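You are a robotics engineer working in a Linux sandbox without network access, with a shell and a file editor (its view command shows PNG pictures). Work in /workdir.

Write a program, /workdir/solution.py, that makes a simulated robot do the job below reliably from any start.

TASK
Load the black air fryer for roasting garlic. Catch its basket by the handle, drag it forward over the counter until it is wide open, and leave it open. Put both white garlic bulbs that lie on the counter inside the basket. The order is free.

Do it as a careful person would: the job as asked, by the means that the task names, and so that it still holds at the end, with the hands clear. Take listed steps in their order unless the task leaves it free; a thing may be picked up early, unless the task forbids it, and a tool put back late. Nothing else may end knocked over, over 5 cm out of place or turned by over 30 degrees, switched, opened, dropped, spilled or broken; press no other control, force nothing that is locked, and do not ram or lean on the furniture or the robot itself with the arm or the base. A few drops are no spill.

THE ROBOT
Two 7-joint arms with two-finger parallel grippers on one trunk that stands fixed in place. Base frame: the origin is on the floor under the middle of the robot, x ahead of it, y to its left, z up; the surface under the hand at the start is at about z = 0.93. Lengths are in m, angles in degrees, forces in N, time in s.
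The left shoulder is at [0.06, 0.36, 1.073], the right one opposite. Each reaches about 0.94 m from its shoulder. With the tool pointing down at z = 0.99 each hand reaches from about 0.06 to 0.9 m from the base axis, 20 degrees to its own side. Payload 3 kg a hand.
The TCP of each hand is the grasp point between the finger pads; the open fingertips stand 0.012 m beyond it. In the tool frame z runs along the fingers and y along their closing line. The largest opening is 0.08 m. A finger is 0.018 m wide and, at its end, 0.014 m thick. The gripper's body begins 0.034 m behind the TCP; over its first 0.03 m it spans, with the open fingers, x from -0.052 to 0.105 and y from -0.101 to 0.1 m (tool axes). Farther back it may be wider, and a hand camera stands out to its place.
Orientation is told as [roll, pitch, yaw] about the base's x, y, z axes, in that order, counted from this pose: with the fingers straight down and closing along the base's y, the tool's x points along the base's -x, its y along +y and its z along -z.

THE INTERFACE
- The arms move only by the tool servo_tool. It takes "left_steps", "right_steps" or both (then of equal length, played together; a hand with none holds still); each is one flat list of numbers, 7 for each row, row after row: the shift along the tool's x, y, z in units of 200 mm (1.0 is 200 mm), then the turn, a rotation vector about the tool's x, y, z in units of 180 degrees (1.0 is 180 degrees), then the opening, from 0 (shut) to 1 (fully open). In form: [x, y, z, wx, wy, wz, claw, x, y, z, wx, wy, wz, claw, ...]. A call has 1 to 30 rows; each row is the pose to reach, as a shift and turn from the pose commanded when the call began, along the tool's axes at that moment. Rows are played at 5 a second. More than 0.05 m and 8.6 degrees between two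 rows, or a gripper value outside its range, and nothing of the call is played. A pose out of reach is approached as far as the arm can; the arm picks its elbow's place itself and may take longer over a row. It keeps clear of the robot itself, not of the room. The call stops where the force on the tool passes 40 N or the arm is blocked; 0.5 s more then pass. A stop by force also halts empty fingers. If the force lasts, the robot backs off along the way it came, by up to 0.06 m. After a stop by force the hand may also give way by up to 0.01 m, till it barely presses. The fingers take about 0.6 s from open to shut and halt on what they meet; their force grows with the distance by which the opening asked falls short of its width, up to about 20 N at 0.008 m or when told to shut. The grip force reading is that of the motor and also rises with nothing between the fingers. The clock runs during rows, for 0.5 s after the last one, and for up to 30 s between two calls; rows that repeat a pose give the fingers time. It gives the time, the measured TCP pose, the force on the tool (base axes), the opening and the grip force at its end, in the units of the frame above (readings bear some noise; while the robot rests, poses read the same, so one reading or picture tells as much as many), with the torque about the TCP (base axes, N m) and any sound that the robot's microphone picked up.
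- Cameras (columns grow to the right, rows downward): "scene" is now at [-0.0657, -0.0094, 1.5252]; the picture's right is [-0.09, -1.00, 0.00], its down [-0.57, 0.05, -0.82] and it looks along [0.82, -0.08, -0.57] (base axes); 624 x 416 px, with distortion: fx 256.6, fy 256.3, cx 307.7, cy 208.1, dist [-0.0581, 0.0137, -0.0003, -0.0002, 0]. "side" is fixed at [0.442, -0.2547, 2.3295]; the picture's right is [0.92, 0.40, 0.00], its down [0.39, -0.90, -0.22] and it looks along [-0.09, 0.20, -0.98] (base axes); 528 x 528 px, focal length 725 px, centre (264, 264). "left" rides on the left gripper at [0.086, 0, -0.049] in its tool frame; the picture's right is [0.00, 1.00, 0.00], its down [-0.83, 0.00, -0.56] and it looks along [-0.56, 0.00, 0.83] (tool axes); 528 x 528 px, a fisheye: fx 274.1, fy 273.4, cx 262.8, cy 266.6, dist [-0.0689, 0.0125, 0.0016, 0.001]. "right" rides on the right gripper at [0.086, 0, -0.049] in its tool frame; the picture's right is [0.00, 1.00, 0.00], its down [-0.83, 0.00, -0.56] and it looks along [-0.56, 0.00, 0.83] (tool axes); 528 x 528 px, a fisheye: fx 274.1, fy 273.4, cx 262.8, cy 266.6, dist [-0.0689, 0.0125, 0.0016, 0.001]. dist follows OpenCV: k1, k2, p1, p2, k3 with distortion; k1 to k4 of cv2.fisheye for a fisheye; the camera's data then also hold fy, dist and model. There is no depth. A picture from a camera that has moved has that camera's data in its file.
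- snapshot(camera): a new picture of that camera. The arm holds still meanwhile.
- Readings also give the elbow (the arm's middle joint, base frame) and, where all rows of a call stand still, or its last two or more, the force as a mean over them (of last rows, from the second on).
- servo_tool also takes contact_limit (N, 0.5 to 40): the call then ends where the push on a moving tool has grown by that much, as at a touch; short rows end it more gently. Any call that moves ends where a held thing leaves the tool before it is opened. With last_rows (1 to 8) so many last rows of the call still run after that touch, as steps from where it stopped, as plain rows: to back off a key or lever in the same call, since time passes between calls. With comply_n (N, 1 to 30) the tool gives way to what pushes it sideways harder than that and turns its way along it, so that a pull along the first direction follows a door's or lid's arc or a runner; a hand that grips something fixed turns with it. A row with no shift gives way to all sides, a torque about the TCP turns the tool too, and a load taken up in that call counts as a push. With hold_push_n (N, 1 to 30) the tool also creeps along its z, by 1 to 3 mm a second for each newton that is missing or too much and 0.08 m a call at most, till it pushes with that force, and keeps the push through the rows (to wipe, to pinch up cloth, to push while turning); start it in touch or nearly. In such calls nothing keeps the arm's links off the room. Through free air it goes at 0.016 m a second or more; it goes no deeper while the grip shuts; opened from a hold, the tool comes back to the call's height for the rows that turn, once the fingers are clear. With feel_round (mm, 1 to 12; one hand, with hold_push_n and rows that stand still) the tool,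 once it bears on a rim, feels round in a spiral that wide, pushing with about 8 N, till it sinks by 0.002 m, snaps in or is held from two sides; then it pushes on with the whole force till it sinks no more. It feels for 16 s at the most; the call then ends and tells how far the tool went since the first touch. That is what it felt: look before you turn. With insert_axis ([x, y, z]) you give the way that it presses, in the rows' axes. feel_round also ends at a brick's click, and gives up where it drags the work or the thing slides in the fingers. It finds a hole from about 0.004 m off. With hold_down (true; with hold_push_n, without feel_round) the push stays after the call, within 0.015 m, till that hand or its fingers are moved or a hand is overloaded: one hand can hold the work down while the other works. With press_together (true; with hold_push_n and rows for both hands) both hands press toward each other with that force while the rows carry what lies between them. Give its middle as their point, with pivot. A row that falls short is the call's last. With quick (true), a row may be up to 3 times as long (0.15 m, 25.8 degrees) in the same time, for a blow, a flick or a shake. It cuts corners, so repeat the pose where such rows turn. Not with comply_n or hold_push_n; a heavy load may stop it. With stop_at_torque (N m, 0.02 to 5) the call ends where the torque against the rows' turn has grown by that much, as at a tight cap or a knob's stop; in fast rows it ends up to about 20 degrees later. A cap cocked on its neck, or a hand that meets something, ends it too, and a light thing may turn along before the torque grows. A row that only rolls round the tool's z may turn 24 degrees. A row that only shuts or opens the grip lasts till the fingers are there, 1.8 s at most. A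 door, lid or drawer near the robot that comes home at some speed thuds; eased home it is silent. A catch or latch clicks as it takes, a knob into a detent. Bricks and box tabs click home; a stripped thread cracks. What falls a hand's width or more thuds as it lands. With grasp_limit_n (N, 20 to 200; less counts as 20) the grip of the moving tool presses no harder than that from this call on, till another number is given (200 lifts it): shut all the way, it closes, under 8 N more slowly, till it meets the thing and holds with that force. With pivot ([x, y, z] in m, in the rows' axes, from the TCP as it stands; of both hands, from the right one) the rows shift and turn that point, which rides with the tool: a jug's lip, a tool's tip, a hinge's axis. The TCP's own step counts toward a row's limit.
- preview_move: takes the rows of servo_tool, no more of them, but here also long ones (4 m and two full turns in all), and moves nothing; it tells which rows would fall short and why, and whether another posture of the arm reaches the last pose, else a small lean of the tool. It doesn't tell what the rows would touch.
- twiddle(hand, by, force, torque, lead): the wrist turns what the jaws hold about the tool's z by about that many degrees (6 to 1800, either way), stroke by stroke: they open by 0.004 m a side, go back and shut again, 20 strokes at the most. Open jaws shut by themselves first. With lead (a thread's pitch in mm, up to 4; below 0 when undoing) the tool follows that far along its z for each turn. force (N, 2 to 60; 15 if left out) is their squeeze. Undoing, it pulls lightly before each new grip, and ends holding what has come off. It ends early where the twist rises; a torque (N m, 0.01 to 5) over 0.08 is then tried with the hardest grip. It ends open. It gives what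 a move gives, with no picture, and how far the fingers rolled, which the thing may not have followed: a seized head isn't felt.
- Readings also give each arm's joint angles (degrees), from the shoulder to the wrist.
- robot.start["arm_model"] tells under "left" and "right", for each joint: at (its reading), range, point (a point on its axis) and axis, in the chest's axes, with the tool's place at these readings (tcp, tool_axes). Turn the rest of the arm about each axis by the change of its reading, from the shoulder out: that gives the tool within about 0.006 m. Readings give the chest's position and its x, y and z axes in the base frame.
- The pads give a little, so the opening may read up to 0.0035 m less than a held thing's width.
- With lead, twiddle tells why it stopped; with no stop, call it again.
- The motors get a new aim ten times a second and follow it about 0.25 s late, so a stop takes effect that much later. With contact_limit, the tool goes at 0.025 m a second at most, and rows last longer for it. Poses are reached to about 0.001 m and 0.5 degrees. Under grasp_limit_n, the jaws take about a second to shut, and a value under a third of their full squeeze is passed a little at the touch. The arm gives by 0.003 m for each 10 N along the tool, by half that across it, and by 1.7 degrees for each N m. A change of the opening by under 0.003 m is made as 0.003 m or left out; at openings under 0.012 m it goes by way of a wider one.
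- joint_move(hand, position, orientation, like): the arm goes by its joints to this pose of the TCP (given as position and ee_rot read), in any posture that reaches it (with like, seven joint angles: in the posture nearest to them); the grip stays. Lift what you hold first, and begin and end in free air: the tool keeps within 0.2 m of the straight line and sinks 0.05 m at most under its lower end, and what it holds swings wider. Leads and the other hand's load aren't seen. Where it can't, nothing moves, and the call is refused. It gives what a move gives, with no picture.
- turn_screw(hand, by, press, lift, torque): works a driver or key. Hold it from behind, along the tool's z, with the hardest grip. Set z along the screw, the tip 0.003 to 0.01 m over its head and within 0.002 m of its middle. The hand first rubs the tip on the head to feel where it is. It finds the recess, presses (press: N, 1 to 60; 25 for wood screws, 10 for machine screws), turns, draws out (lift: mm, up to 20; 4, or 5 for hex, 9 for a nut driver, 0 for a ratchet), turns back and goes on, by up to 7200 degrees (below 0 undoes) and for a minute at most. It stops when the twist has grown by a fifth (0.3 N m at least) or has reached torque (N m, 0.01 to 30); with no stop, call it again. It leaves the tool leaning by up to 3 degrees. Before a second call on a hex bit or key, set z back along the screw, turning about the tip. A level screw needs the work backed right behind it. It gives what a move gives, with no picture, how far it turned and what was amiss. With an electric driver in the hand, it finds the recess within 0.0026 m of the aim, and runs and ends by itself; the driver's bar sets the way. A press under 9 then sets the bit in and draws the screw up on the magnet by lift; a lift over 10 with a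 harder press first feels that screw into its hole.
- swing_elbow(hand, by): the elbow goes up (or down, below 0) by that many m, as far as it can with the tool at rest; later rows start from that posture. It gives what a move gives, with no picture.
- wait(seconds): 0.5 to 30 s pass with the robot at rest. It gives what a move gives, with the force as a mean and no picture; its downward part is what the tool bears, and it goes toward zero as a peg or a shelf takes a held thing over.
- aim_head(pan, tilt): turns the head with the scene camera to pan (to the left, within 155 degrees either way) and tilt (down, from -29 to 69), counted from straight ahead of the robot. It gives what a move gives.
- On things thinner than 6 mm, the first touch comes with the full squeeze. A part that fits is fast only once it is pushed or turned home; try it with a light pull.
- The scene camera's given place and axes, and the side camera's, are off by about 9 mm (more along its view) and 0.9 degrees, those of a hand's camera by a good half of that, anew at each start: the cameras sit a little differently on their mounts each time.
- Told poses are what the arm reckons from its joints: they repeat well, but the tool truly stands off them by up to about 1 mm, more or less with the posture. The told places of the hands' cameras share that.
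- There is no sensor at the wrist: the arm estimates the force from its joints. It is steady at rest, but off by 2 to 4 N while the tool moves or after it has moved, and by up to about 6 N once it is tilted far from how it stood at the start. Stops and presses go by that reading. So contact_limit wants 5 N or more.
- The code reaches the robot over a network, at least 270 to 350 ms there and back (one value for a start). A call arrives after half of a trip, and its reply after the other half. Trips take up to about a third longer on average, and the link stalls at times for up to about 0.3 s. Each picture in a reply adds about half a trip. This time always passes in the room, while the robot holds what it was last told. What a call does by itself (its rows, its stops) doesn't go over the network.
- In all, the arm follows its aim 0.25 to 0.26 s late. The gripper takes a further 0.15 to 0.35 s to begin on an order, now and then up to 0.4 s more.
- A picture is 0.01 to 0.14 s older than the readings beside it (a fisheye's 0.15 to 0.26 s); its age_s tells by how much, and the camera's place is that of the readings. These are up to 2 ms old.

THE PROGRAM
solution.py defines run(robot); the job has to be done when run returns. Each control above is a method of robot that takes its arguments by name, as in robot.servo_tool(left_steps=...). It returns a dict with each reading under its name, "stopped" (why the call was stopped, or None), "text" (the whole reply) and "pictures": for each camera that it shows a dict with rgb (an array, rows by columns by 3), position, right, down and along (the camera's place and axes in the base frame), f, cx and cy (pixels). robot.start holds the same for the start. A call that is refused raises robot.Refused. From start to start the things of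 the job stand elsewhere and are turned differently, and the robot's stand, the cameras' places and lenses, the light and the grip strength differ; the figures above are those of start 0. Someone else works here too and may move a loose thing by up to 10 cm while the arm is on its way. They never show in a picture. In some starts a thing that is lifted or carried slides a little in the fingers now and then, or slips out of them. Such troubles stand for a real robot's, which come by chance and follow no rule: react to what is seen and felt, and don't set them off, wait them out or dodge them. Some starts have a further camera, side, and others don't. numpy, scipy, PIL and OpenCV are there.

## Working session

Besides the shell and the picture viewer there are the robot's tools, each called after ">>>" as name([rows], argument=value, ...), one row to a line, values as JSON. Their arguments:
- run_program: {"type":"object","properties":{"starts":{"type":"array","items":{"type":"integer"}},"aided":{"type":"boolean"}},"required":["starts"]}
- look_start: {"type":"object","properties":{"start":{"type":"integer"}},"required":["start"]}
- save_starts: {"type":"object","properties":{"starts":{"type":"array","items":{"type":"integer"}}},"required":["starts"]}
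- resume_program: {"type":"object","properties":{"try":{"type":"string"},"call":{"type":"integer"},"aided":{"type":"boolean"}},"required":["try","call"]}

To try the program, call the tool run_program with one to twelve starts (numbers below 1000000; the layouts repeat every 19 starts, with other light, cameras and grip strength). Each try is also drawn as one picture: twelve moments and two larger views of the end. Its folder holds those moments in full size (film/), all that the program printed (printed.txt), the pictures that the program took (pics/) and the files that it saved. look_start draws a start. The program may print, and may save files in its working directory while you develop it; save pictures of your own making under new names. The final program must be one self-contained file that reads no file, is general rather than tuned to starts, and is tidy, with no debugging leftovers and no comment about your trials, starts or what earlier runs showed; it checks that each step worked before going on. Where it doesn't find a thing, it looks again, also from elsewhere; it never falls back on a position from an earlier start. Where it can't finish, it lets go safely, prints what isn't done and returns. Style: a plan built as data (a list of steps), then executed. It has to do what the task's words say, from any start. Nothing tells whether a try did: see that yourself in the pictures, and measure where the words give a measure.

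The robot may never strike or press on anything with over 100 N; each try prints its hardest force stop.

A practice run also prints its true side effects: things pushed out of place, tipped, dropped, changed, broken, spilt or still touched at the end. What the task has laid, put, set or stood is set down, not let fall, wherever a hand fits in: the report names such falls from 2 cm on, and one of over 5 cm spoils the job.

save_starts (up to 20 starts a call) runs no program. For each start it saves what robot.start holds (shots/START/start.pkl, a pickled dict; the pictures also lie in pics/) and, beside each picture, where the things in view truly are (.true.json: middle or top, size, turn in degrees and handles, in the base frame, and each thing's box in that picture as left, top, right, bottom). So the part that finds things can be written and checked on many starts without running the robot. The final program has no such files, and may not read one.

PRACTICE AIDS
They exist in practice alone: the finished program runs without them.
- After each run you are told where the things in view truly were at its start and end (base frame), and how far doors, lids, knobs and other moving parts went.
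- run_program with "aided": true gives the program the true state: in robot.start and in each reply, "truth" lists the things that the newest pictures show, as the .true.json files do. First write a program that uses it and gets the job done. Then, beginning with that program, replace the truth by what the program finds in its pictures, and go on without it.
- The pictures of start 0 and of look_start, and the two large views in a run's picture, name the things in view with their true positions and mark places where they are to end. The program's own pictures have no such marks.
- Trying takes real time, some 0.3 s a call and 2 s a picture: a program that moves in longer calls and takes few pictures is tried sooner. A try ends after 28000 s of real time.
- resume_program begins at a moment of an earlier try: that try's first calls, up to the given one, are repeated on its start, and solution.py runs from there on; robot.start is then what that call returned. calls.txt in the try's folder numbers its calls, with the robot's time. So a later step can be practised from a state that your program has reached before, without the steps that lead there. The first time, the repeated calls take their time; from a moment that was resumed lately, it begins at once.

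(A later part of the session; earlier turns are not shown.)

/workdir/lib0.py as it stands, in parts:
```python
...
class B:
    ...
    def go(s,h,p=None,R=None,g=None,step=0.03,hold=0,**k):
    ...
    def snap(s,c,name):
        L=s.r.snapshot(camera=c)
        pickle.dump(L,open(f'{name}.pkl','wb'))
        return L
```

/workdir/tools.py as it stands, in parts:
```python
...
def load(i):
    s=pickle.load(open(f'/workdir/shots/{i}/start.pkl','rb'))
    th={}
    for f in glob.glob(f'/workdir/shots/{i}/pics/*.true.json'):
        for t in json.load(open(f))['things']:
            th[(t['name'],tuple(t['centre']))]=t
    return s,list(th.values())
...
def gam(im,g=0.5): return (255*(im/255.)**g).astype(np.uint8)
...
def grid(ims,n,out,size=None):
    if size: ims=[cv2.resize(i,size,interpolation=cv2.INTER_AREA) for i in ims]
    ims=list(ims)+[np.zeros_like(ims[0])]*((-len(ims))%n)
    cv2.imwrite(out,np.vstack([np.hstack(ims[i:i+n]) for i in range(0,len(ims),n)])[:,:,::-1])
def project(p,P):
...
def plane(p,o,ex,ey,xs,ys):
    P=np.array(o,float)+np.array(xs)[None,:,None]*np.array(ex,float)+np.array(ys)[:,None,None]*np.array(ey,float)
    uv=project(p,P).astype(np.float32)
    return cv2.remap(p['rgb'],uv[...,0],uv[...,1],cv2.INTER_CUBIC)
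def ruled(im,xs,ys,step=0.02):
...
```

View /workdir/v/a.png

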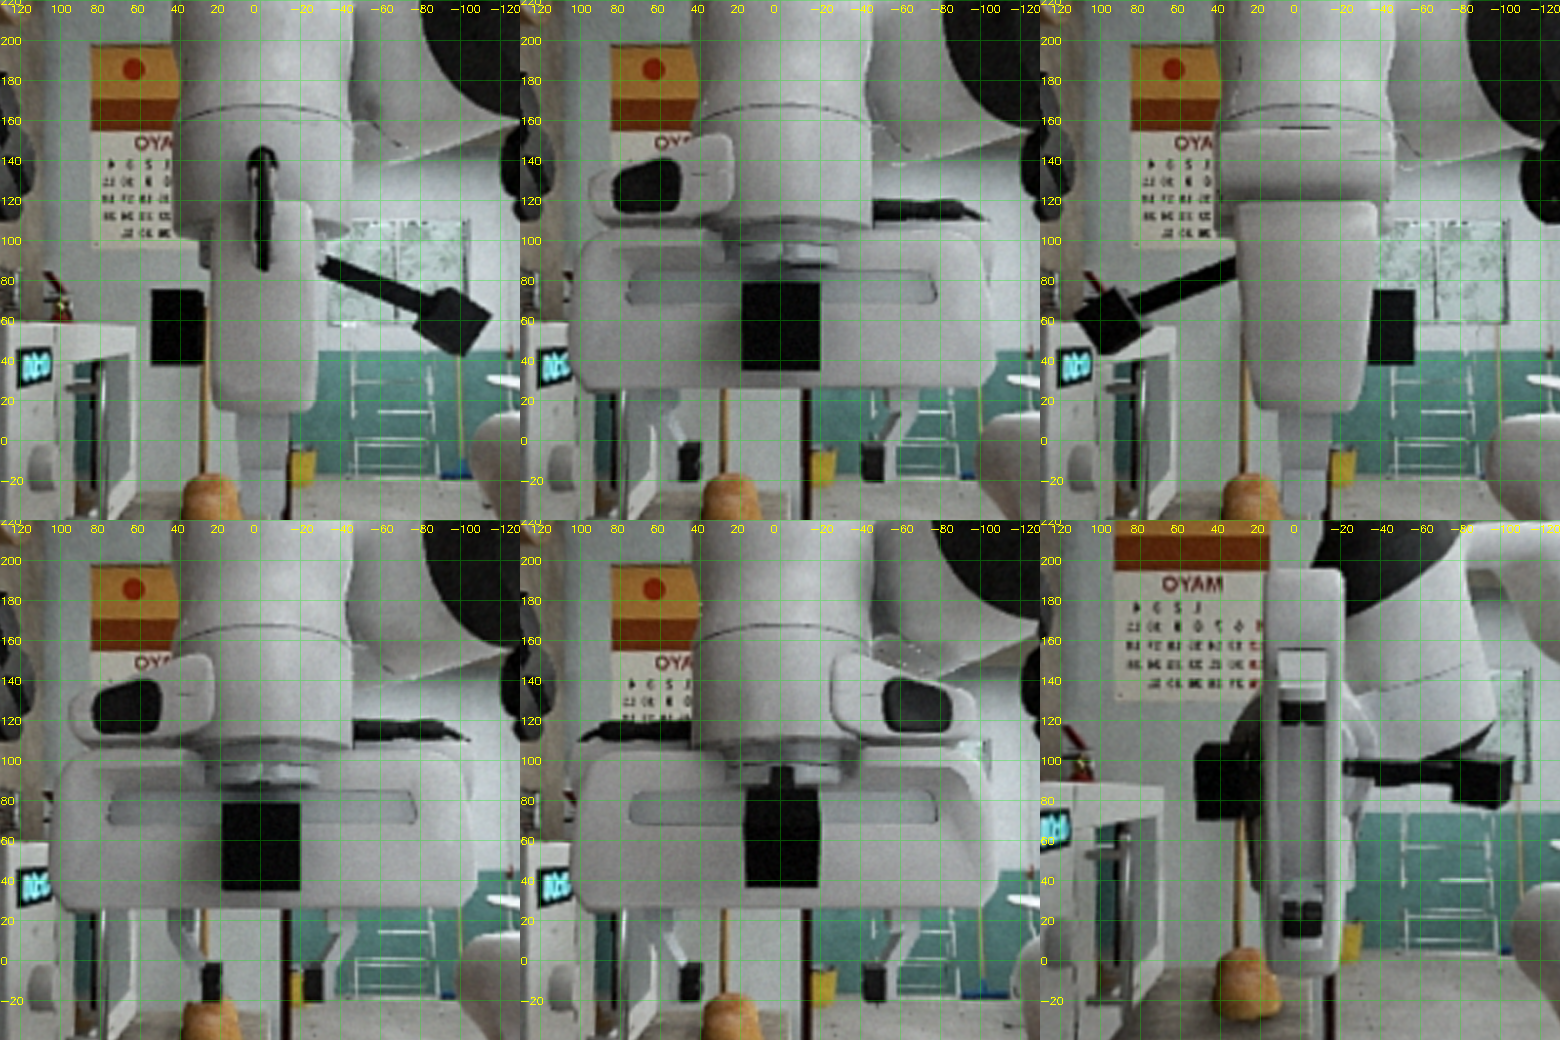

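```bash
cd /workdir; python3 -c "
from tools import *
ims=[]
for z in [1.085,1.10]:
  for k in 'hij':
    p=pickle.load(open(f'runs/002_start0/{k}.pkl','rb'))['pictures']['left']
    p['rgb']=gam(p['rgb'],0.45)
    xs=np.arange(0.16,-0.16,-0.00062); ys=np.arange(0.31,-0.03,-0.00062)
    ims.append(ruled(plane(p,[0.297,0.05,z],[0,1,0],[1,0,0],xs,ys),xs,ys))
grid(ims,3,'v/a.png')
"; cat runs/002_start0/calls.txt | tr '\n' ';'
```

```text
1 2.5 s servo_tool;2 4.1 s servo_tool;3 6.5 s servo_tool;4 6.9 s snapshot;5 9.3 s servo_tool;6 9.7 s snapshot;7 12.1 s servo_tool;8 12.4 s snapshot;9 14.1 s servo_tool;10 14.4 s snapshot;11 17.4 s servo_tool;12 17.7 s snapshot;13 20.3 s servo_tool;14 21.7 s servo_tool;15 23.1 s servo_tool;16 24.5 s servo_tool;17 26.0 s servo_tool;18 27.4 s servo_tool;19 28.8 s servo_tool;20 30.2 s servo_tool;21 31.6 s servo_tool;22 32.0 s snapshot;23 35.0 s servo_tool;24 36.2 s servo_tool;25 36.5 s snapshot;26 38.9 s servo_tool;27 39.2 s snapshot;28 40.8 s servo_tool;29 41.2 s snapshot;30 44.5 s servo_tool;31 44.8 s snapshot;32 47.8 s servo_tool;33 48.1 s snapshot;34 48.6 s snapshot;
```

View /workdir/v/a.png

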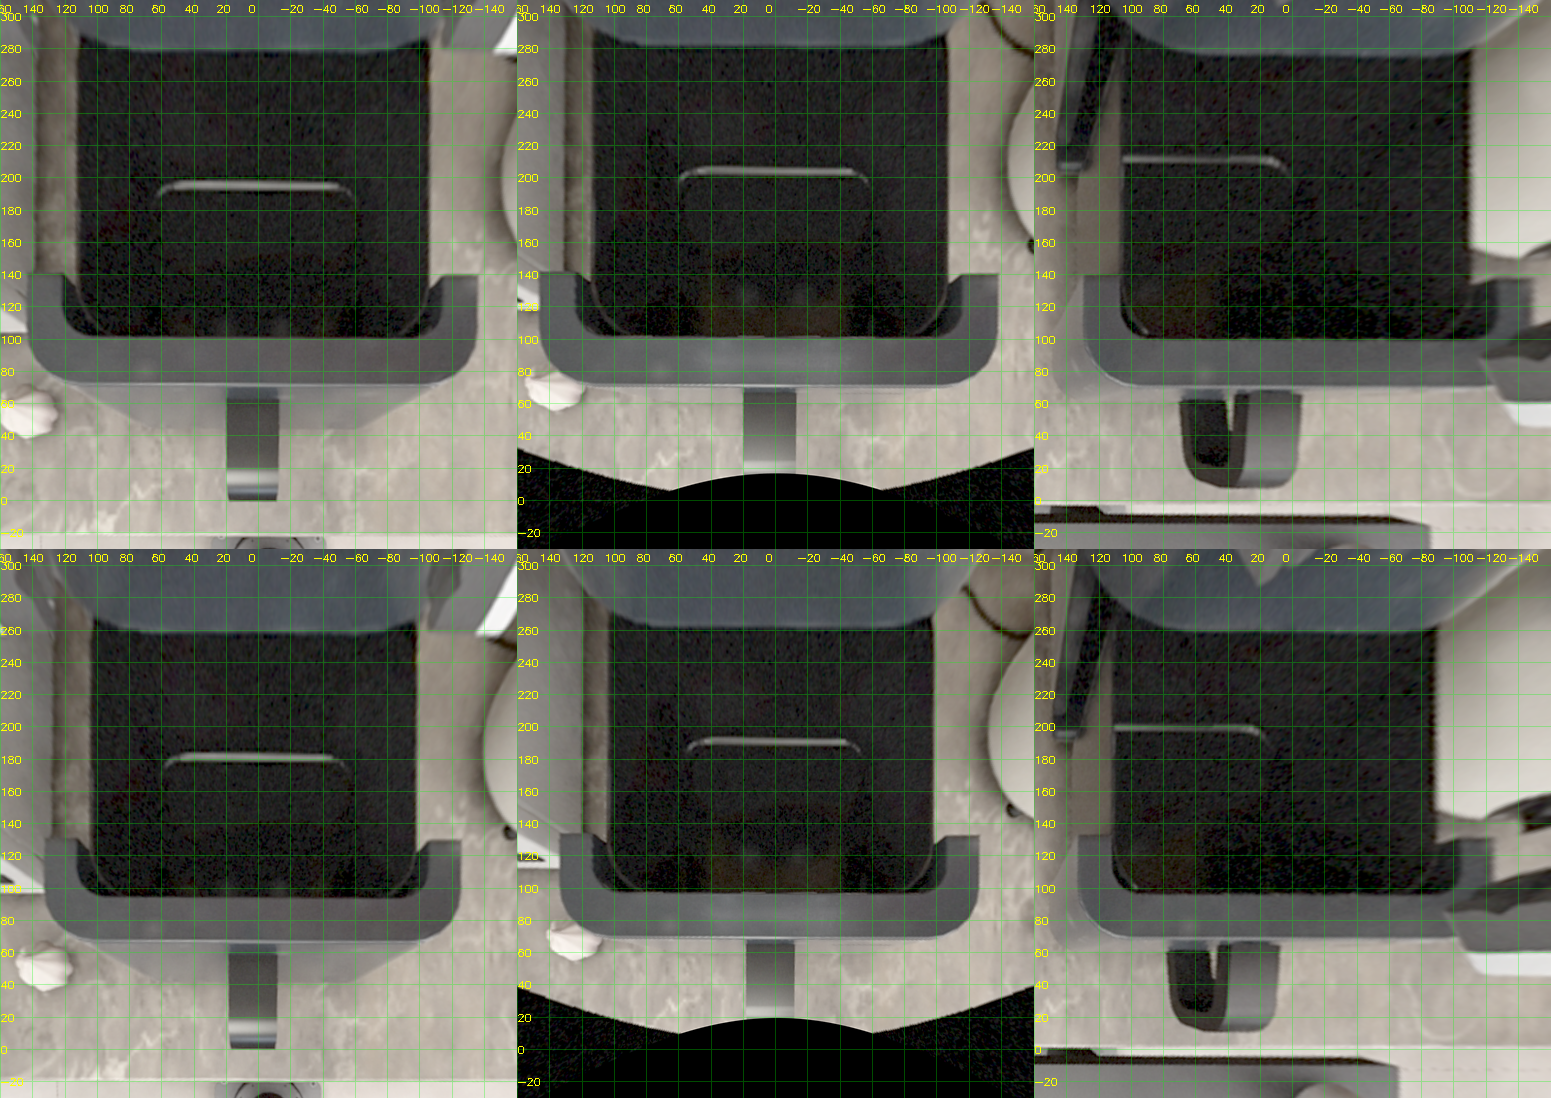

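```bash
cd /workdir; cat lib0.py > solution.py; cat >> solution.py <<'E'
import io,contextlib
def run(robot):
    b=B(robot)
    H=np.array([0.297,0.05,0])
    def q(*a,**k):
        with contextlib.redirect_stdout(io.StringIO()): return b.go(*a,**k)
    def probe(name,p,R,d):
        L=q('left',H+p,R,step=0.015)
        if L['stopped']: print('!!',name,L['stopped'])
        L=q('left',H+p+np.array(d),R,step=0.003,contact_limit=6)
        print(name,np.round(np.array(L['left_position'])-H,4),L['left_ee_rot'],L['left_force'],L['stopped'],[t['now'] for t in L.get('truth',[]) if t['name']=='air fryer basket'])
        q('left',H+p,R)
    q('left',H+[0.08,0,1.16],rot(0,0,0),g=0)
    probe('panel top',[0.08,0,1.13],rot(0,0,0),[0,0,-0.04])
    probe('left rim',[0.18,0.112,1.13],rot(0,0,0),[0,0,-0.06])
    probe('right rim',[0.18,-0.112,1.13],rot(0,0,0),[0,0,-0.06])
    q('left',H+[0.18,0,1.13],rot(0,0,0))
    probe('tip left wall',[0.18,0.07,1.07],rot(0,0,0),[0,0.05,0])
    probe('tip right wall',[0.18,-0.07,1.07],rot(0,0,0),[0,-0.05,0])
    probe('tip front wall',[0.14,0,1.08],rot(0,0,0),[-0.05,0,0])
    R=rot(0,-22,0)
    q('left',H+[0.18,0,1.13],R)
    probe('tip body front',[0.22,0,1.125],R,[0.05,0,0])
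    q('left',H+[0.225,0,1.08],R)
    for z in [1.04,1.01,0.985]:
        probe(f'y+ {z}',[0.235,0,z],R,[0,0.025,0])
        probe(f'y- {z}',[0.235,0,z],R,[0,-0.025,0])
        probe(f'x- {z}',[0.235,0,z],R,[-0.04,0,0])
        probe(f'x+ {z}',[0.235,0,z],R,[0.04,0,0])
    probe('floor',[0.235,0,0.99],R,[0,0,-0.03])
    b.snap('left','in')
    b.snap('right','inr')

```

```text
bash: warning: here-document at line 23 delimited by end-of-file (wanted `E')
```

>>> resume_program(try="002_start0", call=26, aided=true)

```text
start 0: the program ran to its end; ended at 143 s after 66 calls; force stops 5, the hardest at 44 N; side effects: fryer basket is still touched; picture: runs/004_start0/film.png
truly, at the start (base frame, m): air fryer basket middle [0.617, 0.05, 1.018], slid to 0.0 (shut 0.0, open 0.195); garlic bulb middle [0.38, 0.289, 0.957], turned 109.0 degrees; garlic bulb middle [0.396, -0.314, 0.957], turned -4.0 degrees; air fryer temperature dial middle [0.548, 0.095, 1.16], turned to 0.0 degrees (shut 0.0, open 270.0); rice cooker lid middle [0.633, -0.33, 1.145], turned -90.0 degrees; microwave time dial middle [0.453, 0.342, 1.087], turned to -0.0 degrees (shut 0.0, open 330.0); air fryer timer dial middle [0.548, 0.005, 1.16], turned to 0.0 degrees (shut 0.0, open 270.0); rice cooker middle [0.633, -0.33, 1.025], turned -90.0 degrees; rice cooker heat dial middle [0.503, -0.33, 0.982], turned to 210.0 degrees (shut 210.0, open 0.0); microwave start button middle [0.462, 0.319, 0.979], slid to -0.0 (shut 0.0, open 0.002); microwave stop button middle [0.462, 0.363, 0.979], slid to -0.0 (shut 0.0, open 0.002); rice cooker plug middle [0.888, -0.18, 1.13], turned -90.0 degrees; rice cooker cord middle [0.826, -0.216, 0.972]; empanada middle [0.385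, -0.45, 0.941], turned 90.0 degrees; microwave door middle [0.478, 0.586, 1.081], turned to 0.0 degrees (shut 0.0, open 100.0); air fryer cord middle [0.852, 0.229, 1.021]
truly, at the end (base frame, m): air fryer basket middle [0.439, 0.05, 1.018], slid to 0.178 (shut 0.0, open 0.195); garlic bulb middle [0.38, 0.289, 0.957], turned 109.0 degrees; air fryer basket inside top [0.516, 0.05, 0.962], turned -90.0 degrees; garlic bulb middle [0.396, -0.314, 0.957], turned -4.0 degrees; air fryer timer dial middle [0.548, 0.005, 1.16], turned to 0.0 degrees (shut 0.0, open 270.0); air fryer temperature dial middle [0.548, 0.095, 1.16], turned to 0.0 degrees (shut 0.0, open 270.0); rice cooker lid middle [0.633, -0.33, 1.145], turned -90.0 degrees; microwave start button middle [0.462, 0.319, 0.979], slid to -0.0 (shut 0.0, open 0.002); rice cooker heat dial middle [0.503, -0.33, 0.982], turned to 210.0 degrees (shut 210.0, open 0.0); empanada middle [0.385, -0.45, 0.941], turned 90.0 degrees; microwave time dial middle [0.453, 0.342, 1.087], turned to -0.0 degrees (shut 0.0, open 330.0); microwave stop button middle [0.462, 0.363, 0.979], slid to -0.0 (shut 0.0, open 0.002); rice cooker middle [0.633, -0.33, 1.025], turned -90.0 degrees; rice cooker cord middle [0.826, -0.216, 0.972]; vegetable top drawer middle [0.487, 0.36, 0.692], slid to 0.0 (shut 0.0, open 0.457); rice cooker plug middle [0.888, -0.18, 1.13], turned -90.0 degrees
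truly, parts that move: air fryer basket slides from 0 (shut) to 195 (open) mm: 0 at the start, 0 to 195 on the way, 178 at the end; air fryer temperature dial turns from 0 (shut) to 270 (open) degrees: 0 at the start, 0 to 0 on the way, 0 at the end; microwave time dial turns from 0 (shut) to 330 (open) degrees: -0 at the start, -0 to -0 on the way, -0 at the end; air fryer timer dial turns from 0 (shut) to 270 (open) degrees: 0 at the start, 0 to 0 on the way, 0 at the end; rice cooker heat dial turns from 210 (shut) to 0 (open) degrees: 210 at the start, 210 to 210 on the way, 210 at the end; microwave start button slides from 0 (shut) to 2 (open) mm: -0 at the start, -0 to -0 on the way, -0 at the end; microwave stop button slides from 0 (shut) to 2 (open) mm: -0 at the start, -0 to -0 on the way, -0 at the end; microwave door turns from 0 (shut) to 100 (open) degrees: 0 at the start, 0 to 0 on the way, 0 at the end
2346 -0.0059  1.0111] [-0.4, -21.9, 0.0] [-0.2, 2.3, 2.0] stopped in row 5 (left hand): the force on the tool changed by as much as was asked; the commanded pose now lies on the row's line, as far along as the tool got [0.1949]
x- 1.01 [2.2040e-01 9.0000e-04 1.0097e+00] [0.2, -21.9, -0.1] [2.2, 0.5, 1.2] stopped in row 8 (left hand): the force on the tool changed by as much as was asked; the commanded pose now lies on the row's line, as far along as the tool got [0.195]
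x+ 1.01 [ 2.3850e-01 -5.0000e-04  1.0104e+00] [-0.3, -22.3, 0.4] [-0.1, 1.9, 1.2] stopped in row 3 (left hand): the force on the tool changed by as much as was asked; the commanded pose now lies on the row's line, as far along as the tool got [0.195]
!! y+ 0.985 stopped in row 2 (left hand): the arm was blocked; the commanded pose is now the measured one
y+ 0.985 [0.2358 0.0065 0.9978] [-0.8, -22.3, 0.3] [-0.3, 1.2, 1.3] stopped in row 7 (left hand): the force on the tool changed by as much as was asked; the commanded pose now lies on the row's line, as far along as the tool got [0.19]
!! y- 0.985 stopped in row 1 (left hand): the arm was blocked (forearm on something outside); the commanded pose is now the measured one
y- 0.985 [ 0.2384 -0.0041  0.9954] [-0.7, -22.9, 0.9] [-0.9, 1.1, 1.1] stopped in row 5 (left hand): the arm was blocked (forearm on something outside); the commanded pose is now the measured one [0.1802]
!! x- 0.985 stopped in row 1 (left hand): the arm was blocked (forearm on something outside); the commanded pose is now the measured one
x- 0.985 [ 0.2329 -0.0035  0.9946] [-0.9, -23.0, 0.5] [2.2, 1.3, 0.0] stopped in row 5 (left hand): the force on the tool changed by as much as was asked; the commanded pose now lies on the row's line, as far along as the tool got [0.1831]
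!! x+ 0.985 stopped in row 1 (left hand): the arm was blocked (forearm on something outside); the commanded pose is now the measured one
x+ 0.985 [ 0.2485 -0.0028  0.9931] [-0.3, -22.6, 0.2] [2.3, 0.1, 2.5] stopped in row 6 (left hand): the force on the tool changed by as much as was asked; the commanded pose now lies on the row's line, as far along as the tool got [0.1672]
!! floor stopped in row 1 (left hand): the arm was blocked (forearm on something outside); the commanded pose is now the measured one
floor [ 0.2393 -0.0051  0.9929] [-1.5, -22.1, 1.4] [0.5, -0.3, 2.3] stopped in row 4 (left hand): the arm was blocked (forearm on something outside); the commanded pose is now the measured one [0.1765]
```

```bash
cd /workdir; cut -c1-230 runs/004_start0/printed.txt | sed 's/; the commanded.*//' | head -22; ls runs/004_start0/film
```

```text
panel top [8.0200e-02 1.0000e-04 1.1094e+00] [0.0, 0.0, 0.1] [0.7, -0.2, 2.0] stopped in row 10 (left hand): the force on the tool changed by as much as was asked
left rim [0.1803 0.1113 1.1005] [0.0, 0.0, -0.4] [-1.2, -0.7, 1.6] stopped in row 12 (left hand): the force on the tool changed by as much as was asked
right rim [ 0.1801 -0.1119  1.1004] [0.0, 0.0, 0.1] [0.6, -0.4, 1.5] stopped in row 13 (left hand): the force on the tool changed by as much as was asked
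tip left wall [0.1801 0.0862 1.0709] [0.0, 0.0, 0.1] [0.2, 0.1, 2.1] stopped in row 8 (left hand): the force on the tool changed by as much as was asked
tip right wall [ 0.1807 -0.0871  1.0703] [-0.1, 0.0, 0.0] [0.2, 0.7, 1.3] stopped in row 8 (left hand): the force on the tool changed by as much as was asked
tip front wall [1.0300e-01 5.0000e-04 1.0806e+00] [0.0, 0.1, 0.0] [0.4, 0.7, 1.9] stopped in row 15 (left hand): the force on the tool changed by as much as was asked
tip body front [ 2.2670e-01 -3.0000e-04  1.1249e+00] [-0.3, -22.0, 0.3] [-0.3, 0.2, 0.4] stopped in row 4 (left hand): the force on the tool changed by as much as was asked
!! y+ 1.04 stopped in row 3 (left hand): the force on the tool passed its limit at 40 N (the readings are from after the stop)
y+ 1.04 [2.2860e-01 6.0000e-04 1.0506e+00] [-0.4, -24.0, 0.2] [-5.1, 3.6, 1.2] stopped in row 3 (left hand): the force on the tool changed by as much as was asked
y- 1.04 [ 0.2297 -0.002   1.0469] [-1.2, -25.0, 0.5] [-3.6, 0.8, 2.6] stopped in row 2 (left hand): the force on the tool changed by as much as was asked
!! x- 1.04 stopped in row 1 (left hand): the force on the tool passed its limit at 44 N (the readings are from after the stop)
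x- 1.04 [ 2.2110e-01 -6.0000e-04  1.0434e+00] [-0.3, -23.4, 0.4] [1.5, 0.7, 0.5] stopped in row 6 (left hand): the force on the tool changed by as much as was asked
x+ 1.04 [ 0.2292 -0.0022  1.0413] [-0.3, -24.5, 0.1] [-4.6, 2.7, 2.3] stopped in row 2 (left hand): the force on the tool changed by as much as was asked
!! y+ 1.01 stopped in row 3 (left hand): the force on the tool passed its limit at 40 N (the readings are from after the stop)
y+ 1.01 [ 0.2296 -0.0019  1.0401] [-0.5, -24.7, 0.2] [-6.6, 3.3, 0.1] stopped in row 3 (left hand): the force on the tool changed by as much as was asked
y- 1.01 [ 0.2346 -0.0059  1.0111] [-0.4, -21.9, 0.0] [-0.2, 2.3, 2.0] stopped in row 5 (left hand): the force on the tool changed by as much as was asked
x- 1.01 [2.2040e-01 9.0000e-04 1.0097e+00] [0.2, -21.9, -0.1] [2.2, 0.5, 1.2] stopped in row 8 (left hand): the force on the tool changed by as much as was asked
x+ 1.01 [ 2.3850e-01 -5.0000e-04  1.0104e+00] [-0.3, -22.3, 0.4] [-0.1, 1.9, 1.2] stopped in row 3 (left hand): the force on the tool changed by as much as was asked
!! y+ 0.985 stopped in row 2 (left hand): the arm was blocked
y+ 0.985 [0.2358 0.0065 0.9978] [-0.8, -22.3, 0.3] [-0.3, 1.2, 1.3] stopped in row 7 (left hand): the force on the tool changed by as much as was asked
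!! y- 0.985 stopped in row 1 (left hand): the arm was blocked (forearm on something outside)
y- 0.985 [ 0.2384 -0.0041  0.9954] [-0.7, -22.9, 0.9] [-0.9, 1.1, 1.1] stopped in row 5 (left hand): the arm was blocked (forearm on something outside)
00_0s.png
01_12s.png
02_23s.png
03_35s.png
04_46s.png
05_60s.png
06_81s.png
07_92s.png
08_104s.png
09_116s.png
10_130s.png
11_143s.png
```

View /workdir/runs/004_start0/film.png

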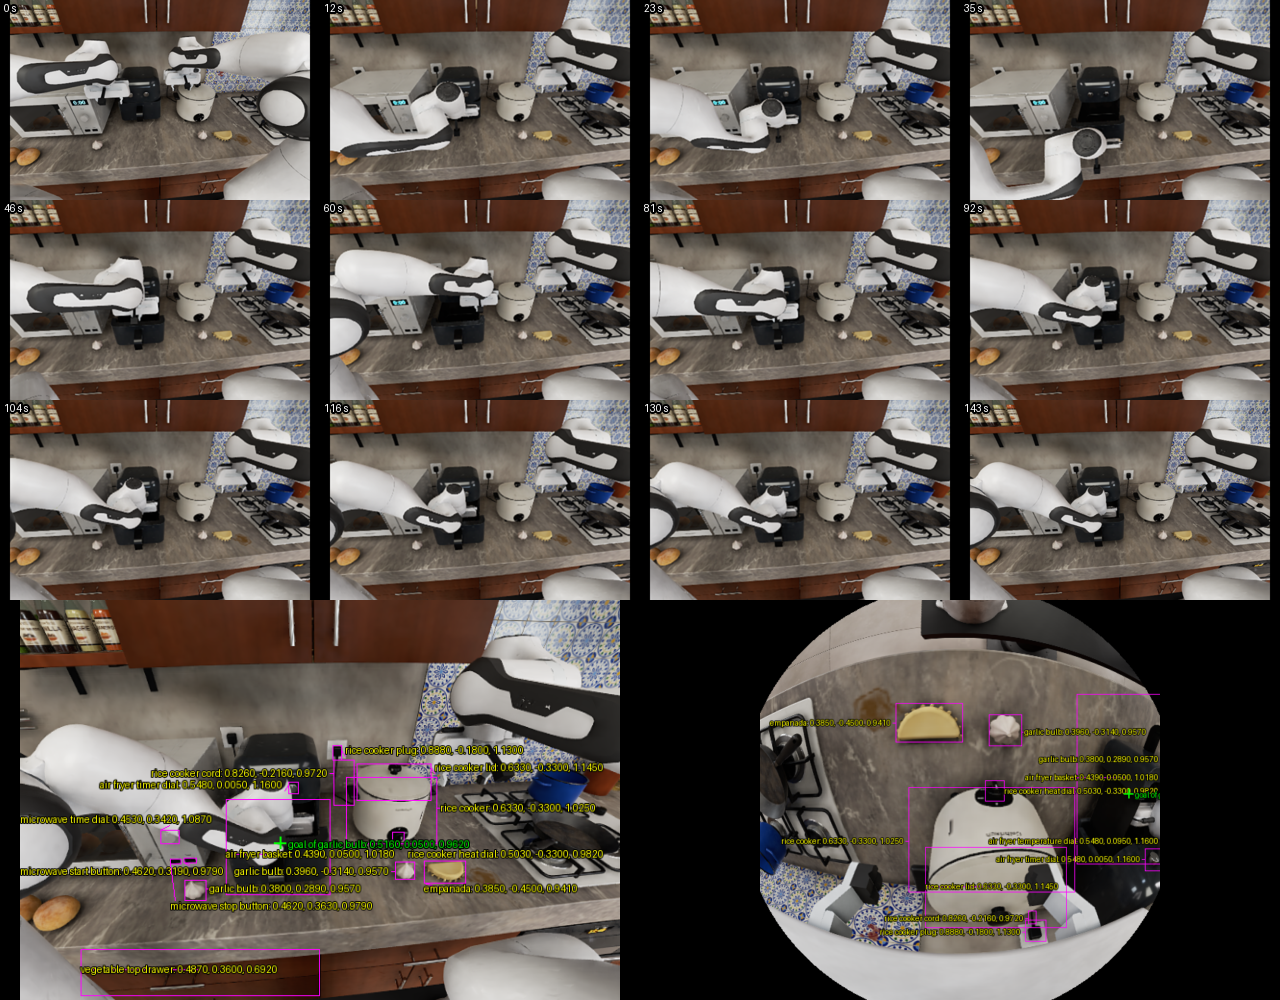

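```bash
cd /workdir; cat > model.py <<'E'
import numpy as np
from scipy.spatial.transform import Rotation as Rot
R0=np.diag([-1.,1,-1])
def rot(r,p,y): return Rot.from_euler('xyz',[r,p,y],degrees=True).as_matrix()@R0
def boxpts(lo,hi,s=0.005):
    g=[np.linspace(a,b,max(2,int(np.ceil((b-a)/s))+1)) for a,b in zip(lo,hi)]
    P=np.stack(np.meshgrid(*g,indexing='ij'),-1).reshape(-1,3)
    m=(np.isclose(P,lo)|np.isclose(P,hi)).any(1)
    return P[m]
def hand():
    parts={}
    bar=boxpts([-1*.02,-.102,-.105],[.02,.102,-.034],0.007)
    t=(-bar[:,2]-.034)/.071
    bar[:,0]*=(0.019+t*(0.004+0.009*(1-np.abs(bar[:,1])/0.102)))/0.02
    parts['bar']=np.c_[bar,np.zeros(len(bar))]
    bl=boxpts([-.052,-.017,-.083],[-.027,.017,-.044],0.007); parts['block']=np.c_[bl,np.zeros(len(bl))]
    c=boxpts([-.0145,-.016,-.025],[.0145,.016,0],0.007)
    al=np.array([-.56,0,.83]); dn=np.array([-.83,0,-.56])
    cam=np.array([.082,0,-.056])+c[:,:1]*dn+c[:,1:2]*[0,1,0]+c[:,2:]*al
    parts['cam']=np.c_[cam,np.zeros(len(cam))]
    parts['stalk']=np.array([[.026+.052*t,0,-.095+.022*t,.005] for t in np.linspace(0,1,8)])
    a=np.linspace(0,2*np.pi,32,endpoint=False)
    parts['l7']=np.array([[.044*np.cos(t),.044*np.sin(t),-z,0] for t in a for z in np.arange(.105,.29,.008)])
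    parts['pilot']=np.array([[0,-y,-.13,.026] for y in (.04,.055,.066)]+[[0,y,-.115,.008] for y in (.05,.07,.095)])
    f=np.vstack([boxpts([-.01,s*.032-0,-.034],[.01,s*.032+.001,.012],0.008) for s in (-1,1)]+[boxpts([-.01,s*.05,-.034],[.01,s*.05+.001,.0],0.008) for s in (-1,1)])
    parts['fing']=np.c_[f,np.zeros(len(f))]
    parts['garlic']=np.array([[0,0,0,.028]])
    return parts
def sdbox(P,lo,hi):
    c=(np.array(lo)+hi)/2; h=(np.array(hi)-lo)/2
    q=np.abs(P-c)-h
    return np.linalg.norm(np.maximum(q,0),axis=-1)+np.minimum(q.max(-1),0)
ENV={'panel':([.065,-.13,.93],[.094,.13,1.0974]),
 'wallL':([.09,.108,.93],[.33,.116,1.0885]),'wallR':([.09,-.116,.93],[.33,-.108,1.0885]),
 'wingL':([.07,.109,.93],[.132,.13,1.0974]),'wingR':([.07,-.13,.93],[.132,-.109,1.0974]),
 'back':([.311,-.13,.93],[.5,.13,1.11]),
 'body':([.258,-.13,1.099],[.55,.13,1.27]),
 'dialL':([.244,.03,1.145],[.26,.06,1.175]),'dialR':([.244,-.06,1.145],[.26,-.03,1.175])}
def sdf(P): return np.min([sdbox(P,*b) for b in ENV.values()],0)
class Arm:
    def __init__(s,m):
        s.q0=np.array(m['at']); s.pt=np.array(m['point'])+[0,0,1.073]; s.ax=np.array(m['axis']); s.ax/=np.linalg.norm(s.ax,axis=1)[:,None]
        s.tcp=np.array(m['tcp'])+[0,0,1.073]; s.R=np.array(m['tool_axes']).T; s.rng=np.array(m['range'])
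        s.side=np.sign(s.pt[0,1])
    def fk(s,q):
        R=np.eye(3); t=np.zeros(3); pts=[];axs=[]
        for i in range(7):
            pts.append(R@s.pt[i]+t); axs.append(R@s.ax[i])
            Ri=Rot.from_rotvec(s.ax[i]*np.radians(q[i]-s.q0[i])).as_matrix()
            t=t+R@(s.pt[i]-Ri@s.pt[i]); R=R@Ri
        return R@s.tcp+t,R@s.R,np.array(pts),np.array(axs)
    def spheres(s,q):
        p,R,pt,ax=s.fk(q)
        w=pt[5]; z=ax[4]*np.sign(ax[4]@(w-pt[3])); y=-s.side*ax[5]
        S=[]
        for yy,zz,r in [(0,0,.05),(.03,0,.05),(.06,0,.052),(.08,0,.052),(0,-.22,.06),(0,-.27,.06),(0,-.32,.06),(0,-.38,.06),(.045,-.18,.048),(.075,-.14,.035),(.083,-.11,.035),(.09,-.08,.037),(.09,-.05,.042)]:
            S.append([*(w+y*yy+z*zz),r])
        S.append([*pt[3],.075])
        for b in (.17,.207,.245): S.append([*(p-R[:,2]*b),.046])
        S.append([*((w+p-R[:,2]*.207)/2),.05])
        return np.array(S)
    def ik(s,p,R,q,n=30,qref=None):
        q=np.array(q,float)
        for _ in range(n):
            pp,RR,pt,ax=s.fk(q)
            e=np.r_[p-pp,Rot.from_matrix(R@RR.T).as_rotvec()]
            J=np.vstack([np.cross(ax,pp-pt).T,ax.T])
            Ji=J.T@np.linalg.inv(J@J.T+1e-5*np.eye(6))
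            dq=Ji@e
            if qref is not None: dq+=0.3*(np.eye(7)-Ji@J)@np.radians(qref-q)
            q=np.clip(q+np.degrees(dq)*min(1,0.3/(np.abs(dq).max()+1e-9)),s.rng[:,0],s.rng[:,1])
            if np.abs(dq).max()<1e-4: break
        return q
E
cat > opt1.py <<'E'
from model import *
from scipy.optimize import minimize
parts=hand(); A=np.vstack(list(parts.values())); names=np.concatenate([[k]*len(v) for k,v in parts.items()])
print(len(A))
def clr(x,y,z,R,det=False):
    P=A[:,:3]@R.T+[x,y,z]
    d=sdf(P)-A[:,3]
    if det: return {k:round(d[names==k].min()*1000) for k in parts}
    return d.min()
def Rm(yaw,tx,ty): return Rot.from_euler('zxy',[yaw,tx,ty],degrees=True).as_matrix()@R0
for tilt in [0,-8,-15,-22]:
  for yaw in [0,20,30,40,50,60,130,140,150]:
    out=[]
    for z in [1.09,1.06,1.04,1.015,0.99]:
        best=None
        for tx0 in (-6,6):
            r=minimize(lambda v:-clr(v[0]/1000,v[1]/1000,z,Rm(yaw,np.clip(v[2],-15,15),tilt)),[200,0,tx0],method='Nelder-Mead',options=dict(xatol=.5,fatol=2e-4,initial_simplex=np.array([200,0,tx0])+np.array([[0,0,0],[10,0,0],[0,10,0],[0,0,5]])))
            if best is None or r.fun<best.fun: best=r
        out.append('%4.1f(%3d,%3d,%3d)'%(-best.fun*1000,*best.x[:2],np.clip(best.x[2],-15,15)))
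    print(tilt,yaw,*out,flush=True)
E
time python3 opt1.py
```

```text
2427
0 0 32.0(159, 28, 11)  9.8(183,-10, -2)  5.4(200, -1, -1)  2.0(204, -4, -1)  5.4(207,  0,  0)
0 20 34.7(156, 20,  5)  9.3(183,  9,  2)  2.4(197,  4,  7) -0.4(200,  3,  6)  4.2(205,  1,  1)
0 30 26.7(154,  4,  6)  9.9(171,  0,  0) -0.7(185,  7,  0) -3.7(194, -8, 12)  1.7(197, -4,  0)
0 40 18.4(153,  3, 15)  3.8(171, -7,  6) -2.1(176,  9, -1) -3.1(184, -1, 15)  1.2(188,  4,  7)
0 50 12.8(152,-19, 15)  1.1(162,-11,  8) -9.8(174,  9, 10) -6.3(179,  2, 15) -2.7(184, 11,  6)
0 60  7.5(150, 24, -5) -1.6(149, 23,  9) -13.2(169, -1,  0) -13.3(169, 12,  9) -9.3(184, 12,  6)
0 130 12.8(152, 37,-13)  3.1(159, 12,-15) -9.9(174,  8, -4) -6.3(180, 32,-15) -2.7(184, 11, -5)
0 140  8.2(142, 15,  2) -4.8(169,  9,  8) -3.3(171, 14,  6) -0.9(175, 12,  9)  6.3(183,  0, -4)
0 150 14.1(142, 37, -5) -3.0(159,  5, 10) -0.7(165,  6, 15)  5.8(174, 11,  9)  7.6(189, -4, -2)
-8 0 29.1(151, 24,  3)  6.7(205,  5,  2)  1.9(212, -1,  0)  3.3(213,  1,  2)  6.0(222,  0,  0)
-8 20 28.5(176,-15, -6)  6.4(203, -5, -2)  1.3(210,  4,  6)  2.4(212, -8, -7)  2.8(214,  4,  3)
-8 30 23.9(161,  7,  5)  5.4(193,-40,-15) -1.9(198, -2, -3) -1.9(202, 12,  2)  5.1(210, 10,  7)
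-8 40 17.1(153,  6,  1) -0.9(183,  6,  8) -4.2(186, 20, -5) -3.5(190,  3,  8)  6.2(200, 14, 11)
-8 50  9.5(150, 18,  1) -4.8(176,  8, 15) -8.2(184, 11,  5) -9.1(187,  3,  5) -1.1(200,  1,  7)
-8 60 10.0(154, 23, -4) -9.7(175,-22, 15) -13.0(162,  9, 12) -14.2(183,  0, -1) -7.2(200,  0,  2)
-8 130 12.4(153, 57,  1) -7.4(181,  5,  9) -8.3(183, 10, -4) -8.9(187, -3, 11) -1.1(200,  1, -7)
-8 140 20.4(156, 38,-10) -2.5(177,  7,  4) -3.7(179,  9,  0) -0.3(188,  5,  8)  6.9(199,-14,-11)
-8 150 18.8(148, 40, -3) -0.7(166,  3,  9) -2.7(168,  7,  7)  2.8(180, 13, 12)  8.5(191, -1,  0)
-15 0 14.5(189,  0,  0)  1.5(217,  2,  0)  2.3(218, -1,  0)  5.3(221,  0,  0)  6.0(234,  0,  0)
-15 20 17.3(190,-22,-15)  2.7(213, -6, -4)  1.2(216, -4, -7)  3.8(220, -4, -3)  0.2(216,-13,-10)
-15 30 19.6(187,-25,-15)  0.9(203,-52, -7) -1.7(205, -2, 10)  0.6(208,  2,  8)  2.9(211,  5,  5)
-15 40 12.3(150, 15,  6) -1.9(185,  4, -7) -2.9(194, -3, 15) -1.4(198, 15,  7)  0.4(202,  8,  1)
-15 50 10.5(153, 18,  8) -7.7(186,  2,  2) -8.6(191,  6, -4) -8.7(198,  7,-15) -3.6(211,-18, 15)
-15 60  8.3(155, 26, 11) -13.5(177,  4, 15) -13.7(188, 12, -6) -13.9(191, 11,  3) -7.0(211,-24, 15)
-15 130 14.0(157, 20,-15) -6.5(189, -1, 15) -9.0(192,  0,  0) -9.3(198, -3, -2) -1.0(212, -1,-15)
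-15 140 19.4(165, 33,-15) -0.0(186, 27, -8) -2.2(189,  4, -6) -0.8(197, 21, 10)  1.2(201,  4,  3)
-15 150 19.3(159, 27, -8)  1.8(175, 24, -6) -0.5(178,  6, -4)  0.3(184, 16, 14)  7.6(197,  0,  0)
-22 0 10.7(215, -2,  0)  3.2(223, -2,  0)  3.0(223, -2, -1)  5.9(227,  0,  0)  6.0(227,  0,  0)
-22 20 10.9(212,-25,-11)  2.2(221, -2, -3)  3.2(220,  7,  9)  4.7(226,  0,  0)  4.3(231, -1,  0)
-22 30 11.7(203,-40,-15) -0.7(216,-17,-15) -0.6(211,  0,  7)  2.9(215,  3,  4)  6.4(219,  3,  2)
-22 40  6.6(190,-17,  0) -1.6(204,-19,-15) -2.8(200,  3,  7) -0.7(207, -6, -4)  2.9(211, -3, -6)
-22 50  0.9(149, 20,  8) -7.5(196,  3, -6) -9.9(200,  2, -3) -8.0(207,  8,-11) -4.8(211, -4, -8)
-22 60 -1.2(159, 16, 14) -13.3(192,  8, -6) -14.1(186, -8,  2) -14.1(197,-11,  4) -10.8(210,  5,-15)
-22 130 -3.4(188, 12, -4) -7.1(195,  0,  9) -9.9(200, -6, -3) -8.2(207,-12, 11) -4.8(211, -5,  8)
-22 140  8.9(176, 29,-15) -1.0(193, -5, 10) -2.5(200, -3, -1) -1.1(201, 18, 15)  3.8(210,  3,  7)
-22 150 16.7(175, 27,-15)  2.2(184, 13, -8) -0.3(189,  2, -3) -2.8(187, 15, 15)  6.2(202,  7,  5)
real	0m35.659s
user	0m35.006s
sys	0m0.123s
```

```bash
cd /workdir; cat > opt2.py <<'E'
from model import *
from tools import load,project,pic
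import cv2,pickle
s,_=load(0)
arms={h:Arm(s['arm_model'][h]) for h in ('left','right')}
# overlay check
p=s['pictures']['scene']; im=cv2.resize(p['rgb'],None,fx=2,fy=2)
for h,a in arms.items():
    for S in a.spheres(a.q0):
        uv=project(p,S[:3])*2; r=S[3]/((S[:3]-p['position'])@p['along'])*p['f']*2
        if abs(uv).max()<5000: cv2.circle(im,tuple(int(v) for v in uv),int(r),(255,0,0),1)
cv2.imwrite('v/a.png',im[:,:,::-1])
parts=hand(); A=np.vstack(list(parts.values())); names=np.concatenate([[k]*len(v) for k,v in parts.items()])
E2={k:v for k,v in ENV.items() if k[:4] not in('wall','wing')}
def sd2(P): return np.min([sdbox(P,*b) for b in E2.values()],0)
def forearm(x,z,t):
    out=[]
    for h,a in arms.items():
        for H in ([.297,0,0],[.397,.1,0],[.397,0,0],[.297,.05,0]):
            qref=a.q0.copy(); qref[2]=10
            q=a.ik(np.array([x,0,z])+H,rot(0,t,0),a.q0,qref=qref)
            S=a.spheres(q); out.append((sdf(S[:,:3]-H)-S[:,3]).min())
    return np.array(out)
print('check',forearm(.236,.996,-22.3).round(3))
for z in [1.14,1.12,1.10,1.085,1.07,1.055,1.04,1.025,1.01,1.0,0.99]:
    row=[]
    for t in range(0,-45,-5):
        P=A[:,:3]@rot(0,t,0).T+[0,0,z]
        xs=np.arange(.18,.28,.002)
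        c=np.array([(sd2(P+[x,0,0])-A[:,3]).min() for x in xs])
        x=xs[c.argmax()]
        row.append('%3d:%2d/%3d'%(x*1000,round(c.max()*1000),forearm(x,z,t).min()*1000))
    print('%.3f'%z,*row,sep=' | ',flush=True)
E
time python3 opt2.py
```

```text
check [-0.003 -0.004 -0.004 -0.004 -0.003 -0.003 -0.004 -0.003]
1.140 | 180:20/ 41 | 180:25/ 54 | 180:30/ 67 | 180:35/ 80 | 180:41/ 93 | 180:43/105 | 180:37/117 | 180:28/123 | 206:21/ 98
1.120 | 180:18/ 34 | 180:21/ 48 | 180:24/ 62 | 180:28/ 76 | 180:33/ 90 | 180:26/103 | 210:19/ 86 | 216:14/ 88 | 224: 6/ 71
1.100 | 180:18/ 31 | 180:21/ 46 | 180:24/ 61 | 180:25/ 75 | 200:15/ 70 | 214:13/ 69 | 222: 8/ 74 | 226: 4/ 65 | 226: 4/ 54
1.085 | 180:18/ 31 | 180:22/ 46 | 180:18/ 61 | 206:13/ 49 | 214: 9/ 56 | 224: 5/ 59 | 228: 5/ 63 | 228: 5/ 51 | 226: 5/ 42
1.070 | 180:18/ 31 | 196:13/ 30 | 204: 9/ 37 | 212: 6/ 43 | 222: 2/ 48 | 226: 3/ 57 | 228: 6/ 50 | 232: 9/ 36 | 232:11/ 26
1.055 | 196:10/ 15 | 202: 7/ 24 | 210: 3/ 31 | 218: 1/ 37 | 222: 2/ 48 | 226: 3/ 48 | 228: 6/ 36 | 232: 9/ 24 | 234:12/ 13
1.040 | 200: 5/ 11 | 208: 2/ 18 | 214: 2/ 27 | 218: 2/ 35 | 222: 2/ 43 | 226: 3/ 34 | 228: 6/ 23 | 232: 9/ 12 | 234:12/  2
1.025 | 204: 2/  7 | 210: 2/ 14 | 216: 3/ 21 | 220: 4/ 29 | 224: 5/ 32 | 228: 7/ 20 | 230: 8/  9 | 234:10/ -1 | 234:13/ -9
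1.010 | 208: 5/  1 | 210: 2/ 11 | 216: 4/ 18 | 222: 6/ 26 | 228: 7/ 17 | 232: 9/  5 | 234:12/ -5 | 238:16/-15 | 244:15/-26
1.000 | 208: 5/  0 | 216: 7/  6 | 222: 8/ 13 | 224: 8/ 20 | 228: 9/  7 | 234:12/ -4 | 238:15/-15 | 240:18/-25 | 254:15/-39
0.990 | 208: 5/  0 | 216: 7/  6 | 222:10/ 13 | 230:13/  9 | 234:14/ -3 | 236:15/-14 | 240:18/-25 | 246:19/-36 | 262:15/-49
real	0m8.025s
user	0m8.011s
sys	0m0.096s
```

View /workdir/v/a.png

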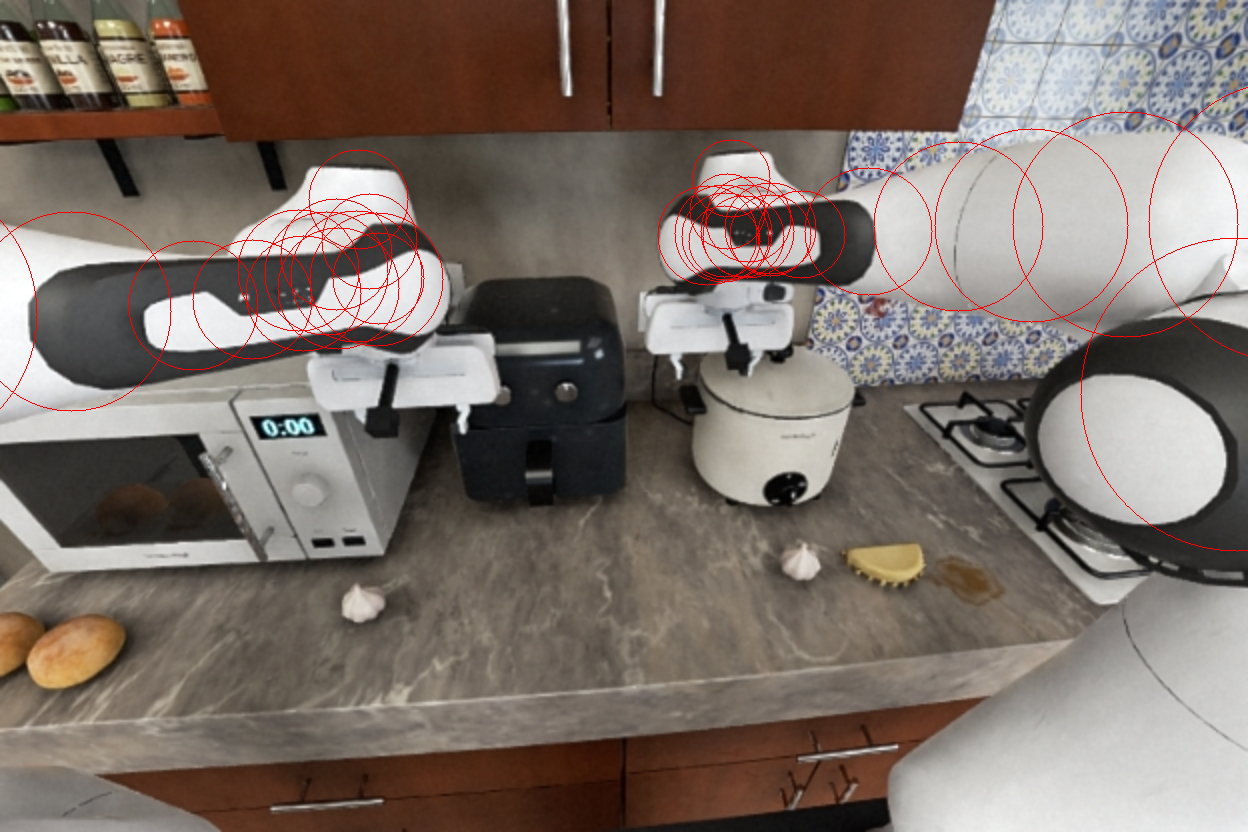

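```bash
cd /workdir; cat lib0.py > solution.py; cat >> solution.py <<'E'
import io,contextlib
np.set_printoptions(suppress=True)
def run(robot):
    b=B(robot)
    H=np.array([0.297,0.05,0])
    def q(*a,**k):
        with contextlib.redirect_stdout(io.StringIO()): return b.go(*a,**k)
    def to(x,z,t):
        L=q('left',H+[x,0,z],rot(0,t,0),step=0.004,contact_limit=10)
        if L['stopped']: print('!!',x,z,t,L['stopped'][:90],np.round(np.array(L['left_position'])-H,4))
    def probe(x,z,t,ds):
      for d in ds:
        to(x,z,t)
        L=q('left',H+[x,0,z]+np.array(d),rot(0,t,0),step=0.002,contact_limit=5)
        print((x,z,t),d,np.round(np.array(L['left_position'])-H,4),L['left_ee_rot'],L['left_force'],(L['stopped'] or '')[29:60],[t['now'] for t in L.get('truth',[]) if t['name']=='air fryer basket'],L['left_joint angles'])
      to(x,z,t)
    X=[[-.025,0,0],[.025,0,0]]; Y=[[0,-.015,0],[0,.015,0]]
    q('left',H+[0.18,0,1.14],rot(0,-20,0),g=0.6)
    to(.214,1.10,-25)
    probe(.225,1.085,-28,X)
    probe(.23,1.07,-32,X)
    probe(.232,1.055,-35,X)
    probe(.23,1.04,-30,X+Y)
    probe(.229,1.025,-26,X)
    probe(.228,1.01,-20,X+Y)
    probe(.226,1.0,-15,X)
    probe(.229,.988,-15,X+Y)
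    probe(.216,.988,-5,X)
    probe(.208,.988,0,X+[[0,0,-.03]])
    b.snap('left','in')
    to(.226,1.0,-15);to(.228,1.01,-20);to(.229,1.025,-26);to(.23,1.04,-32);to(.23,1.07,-32);to(.225,1.085,-28);to(.214,1.10,-25);to(.18,1.14,-20)
E
```

```text
(no output)
```

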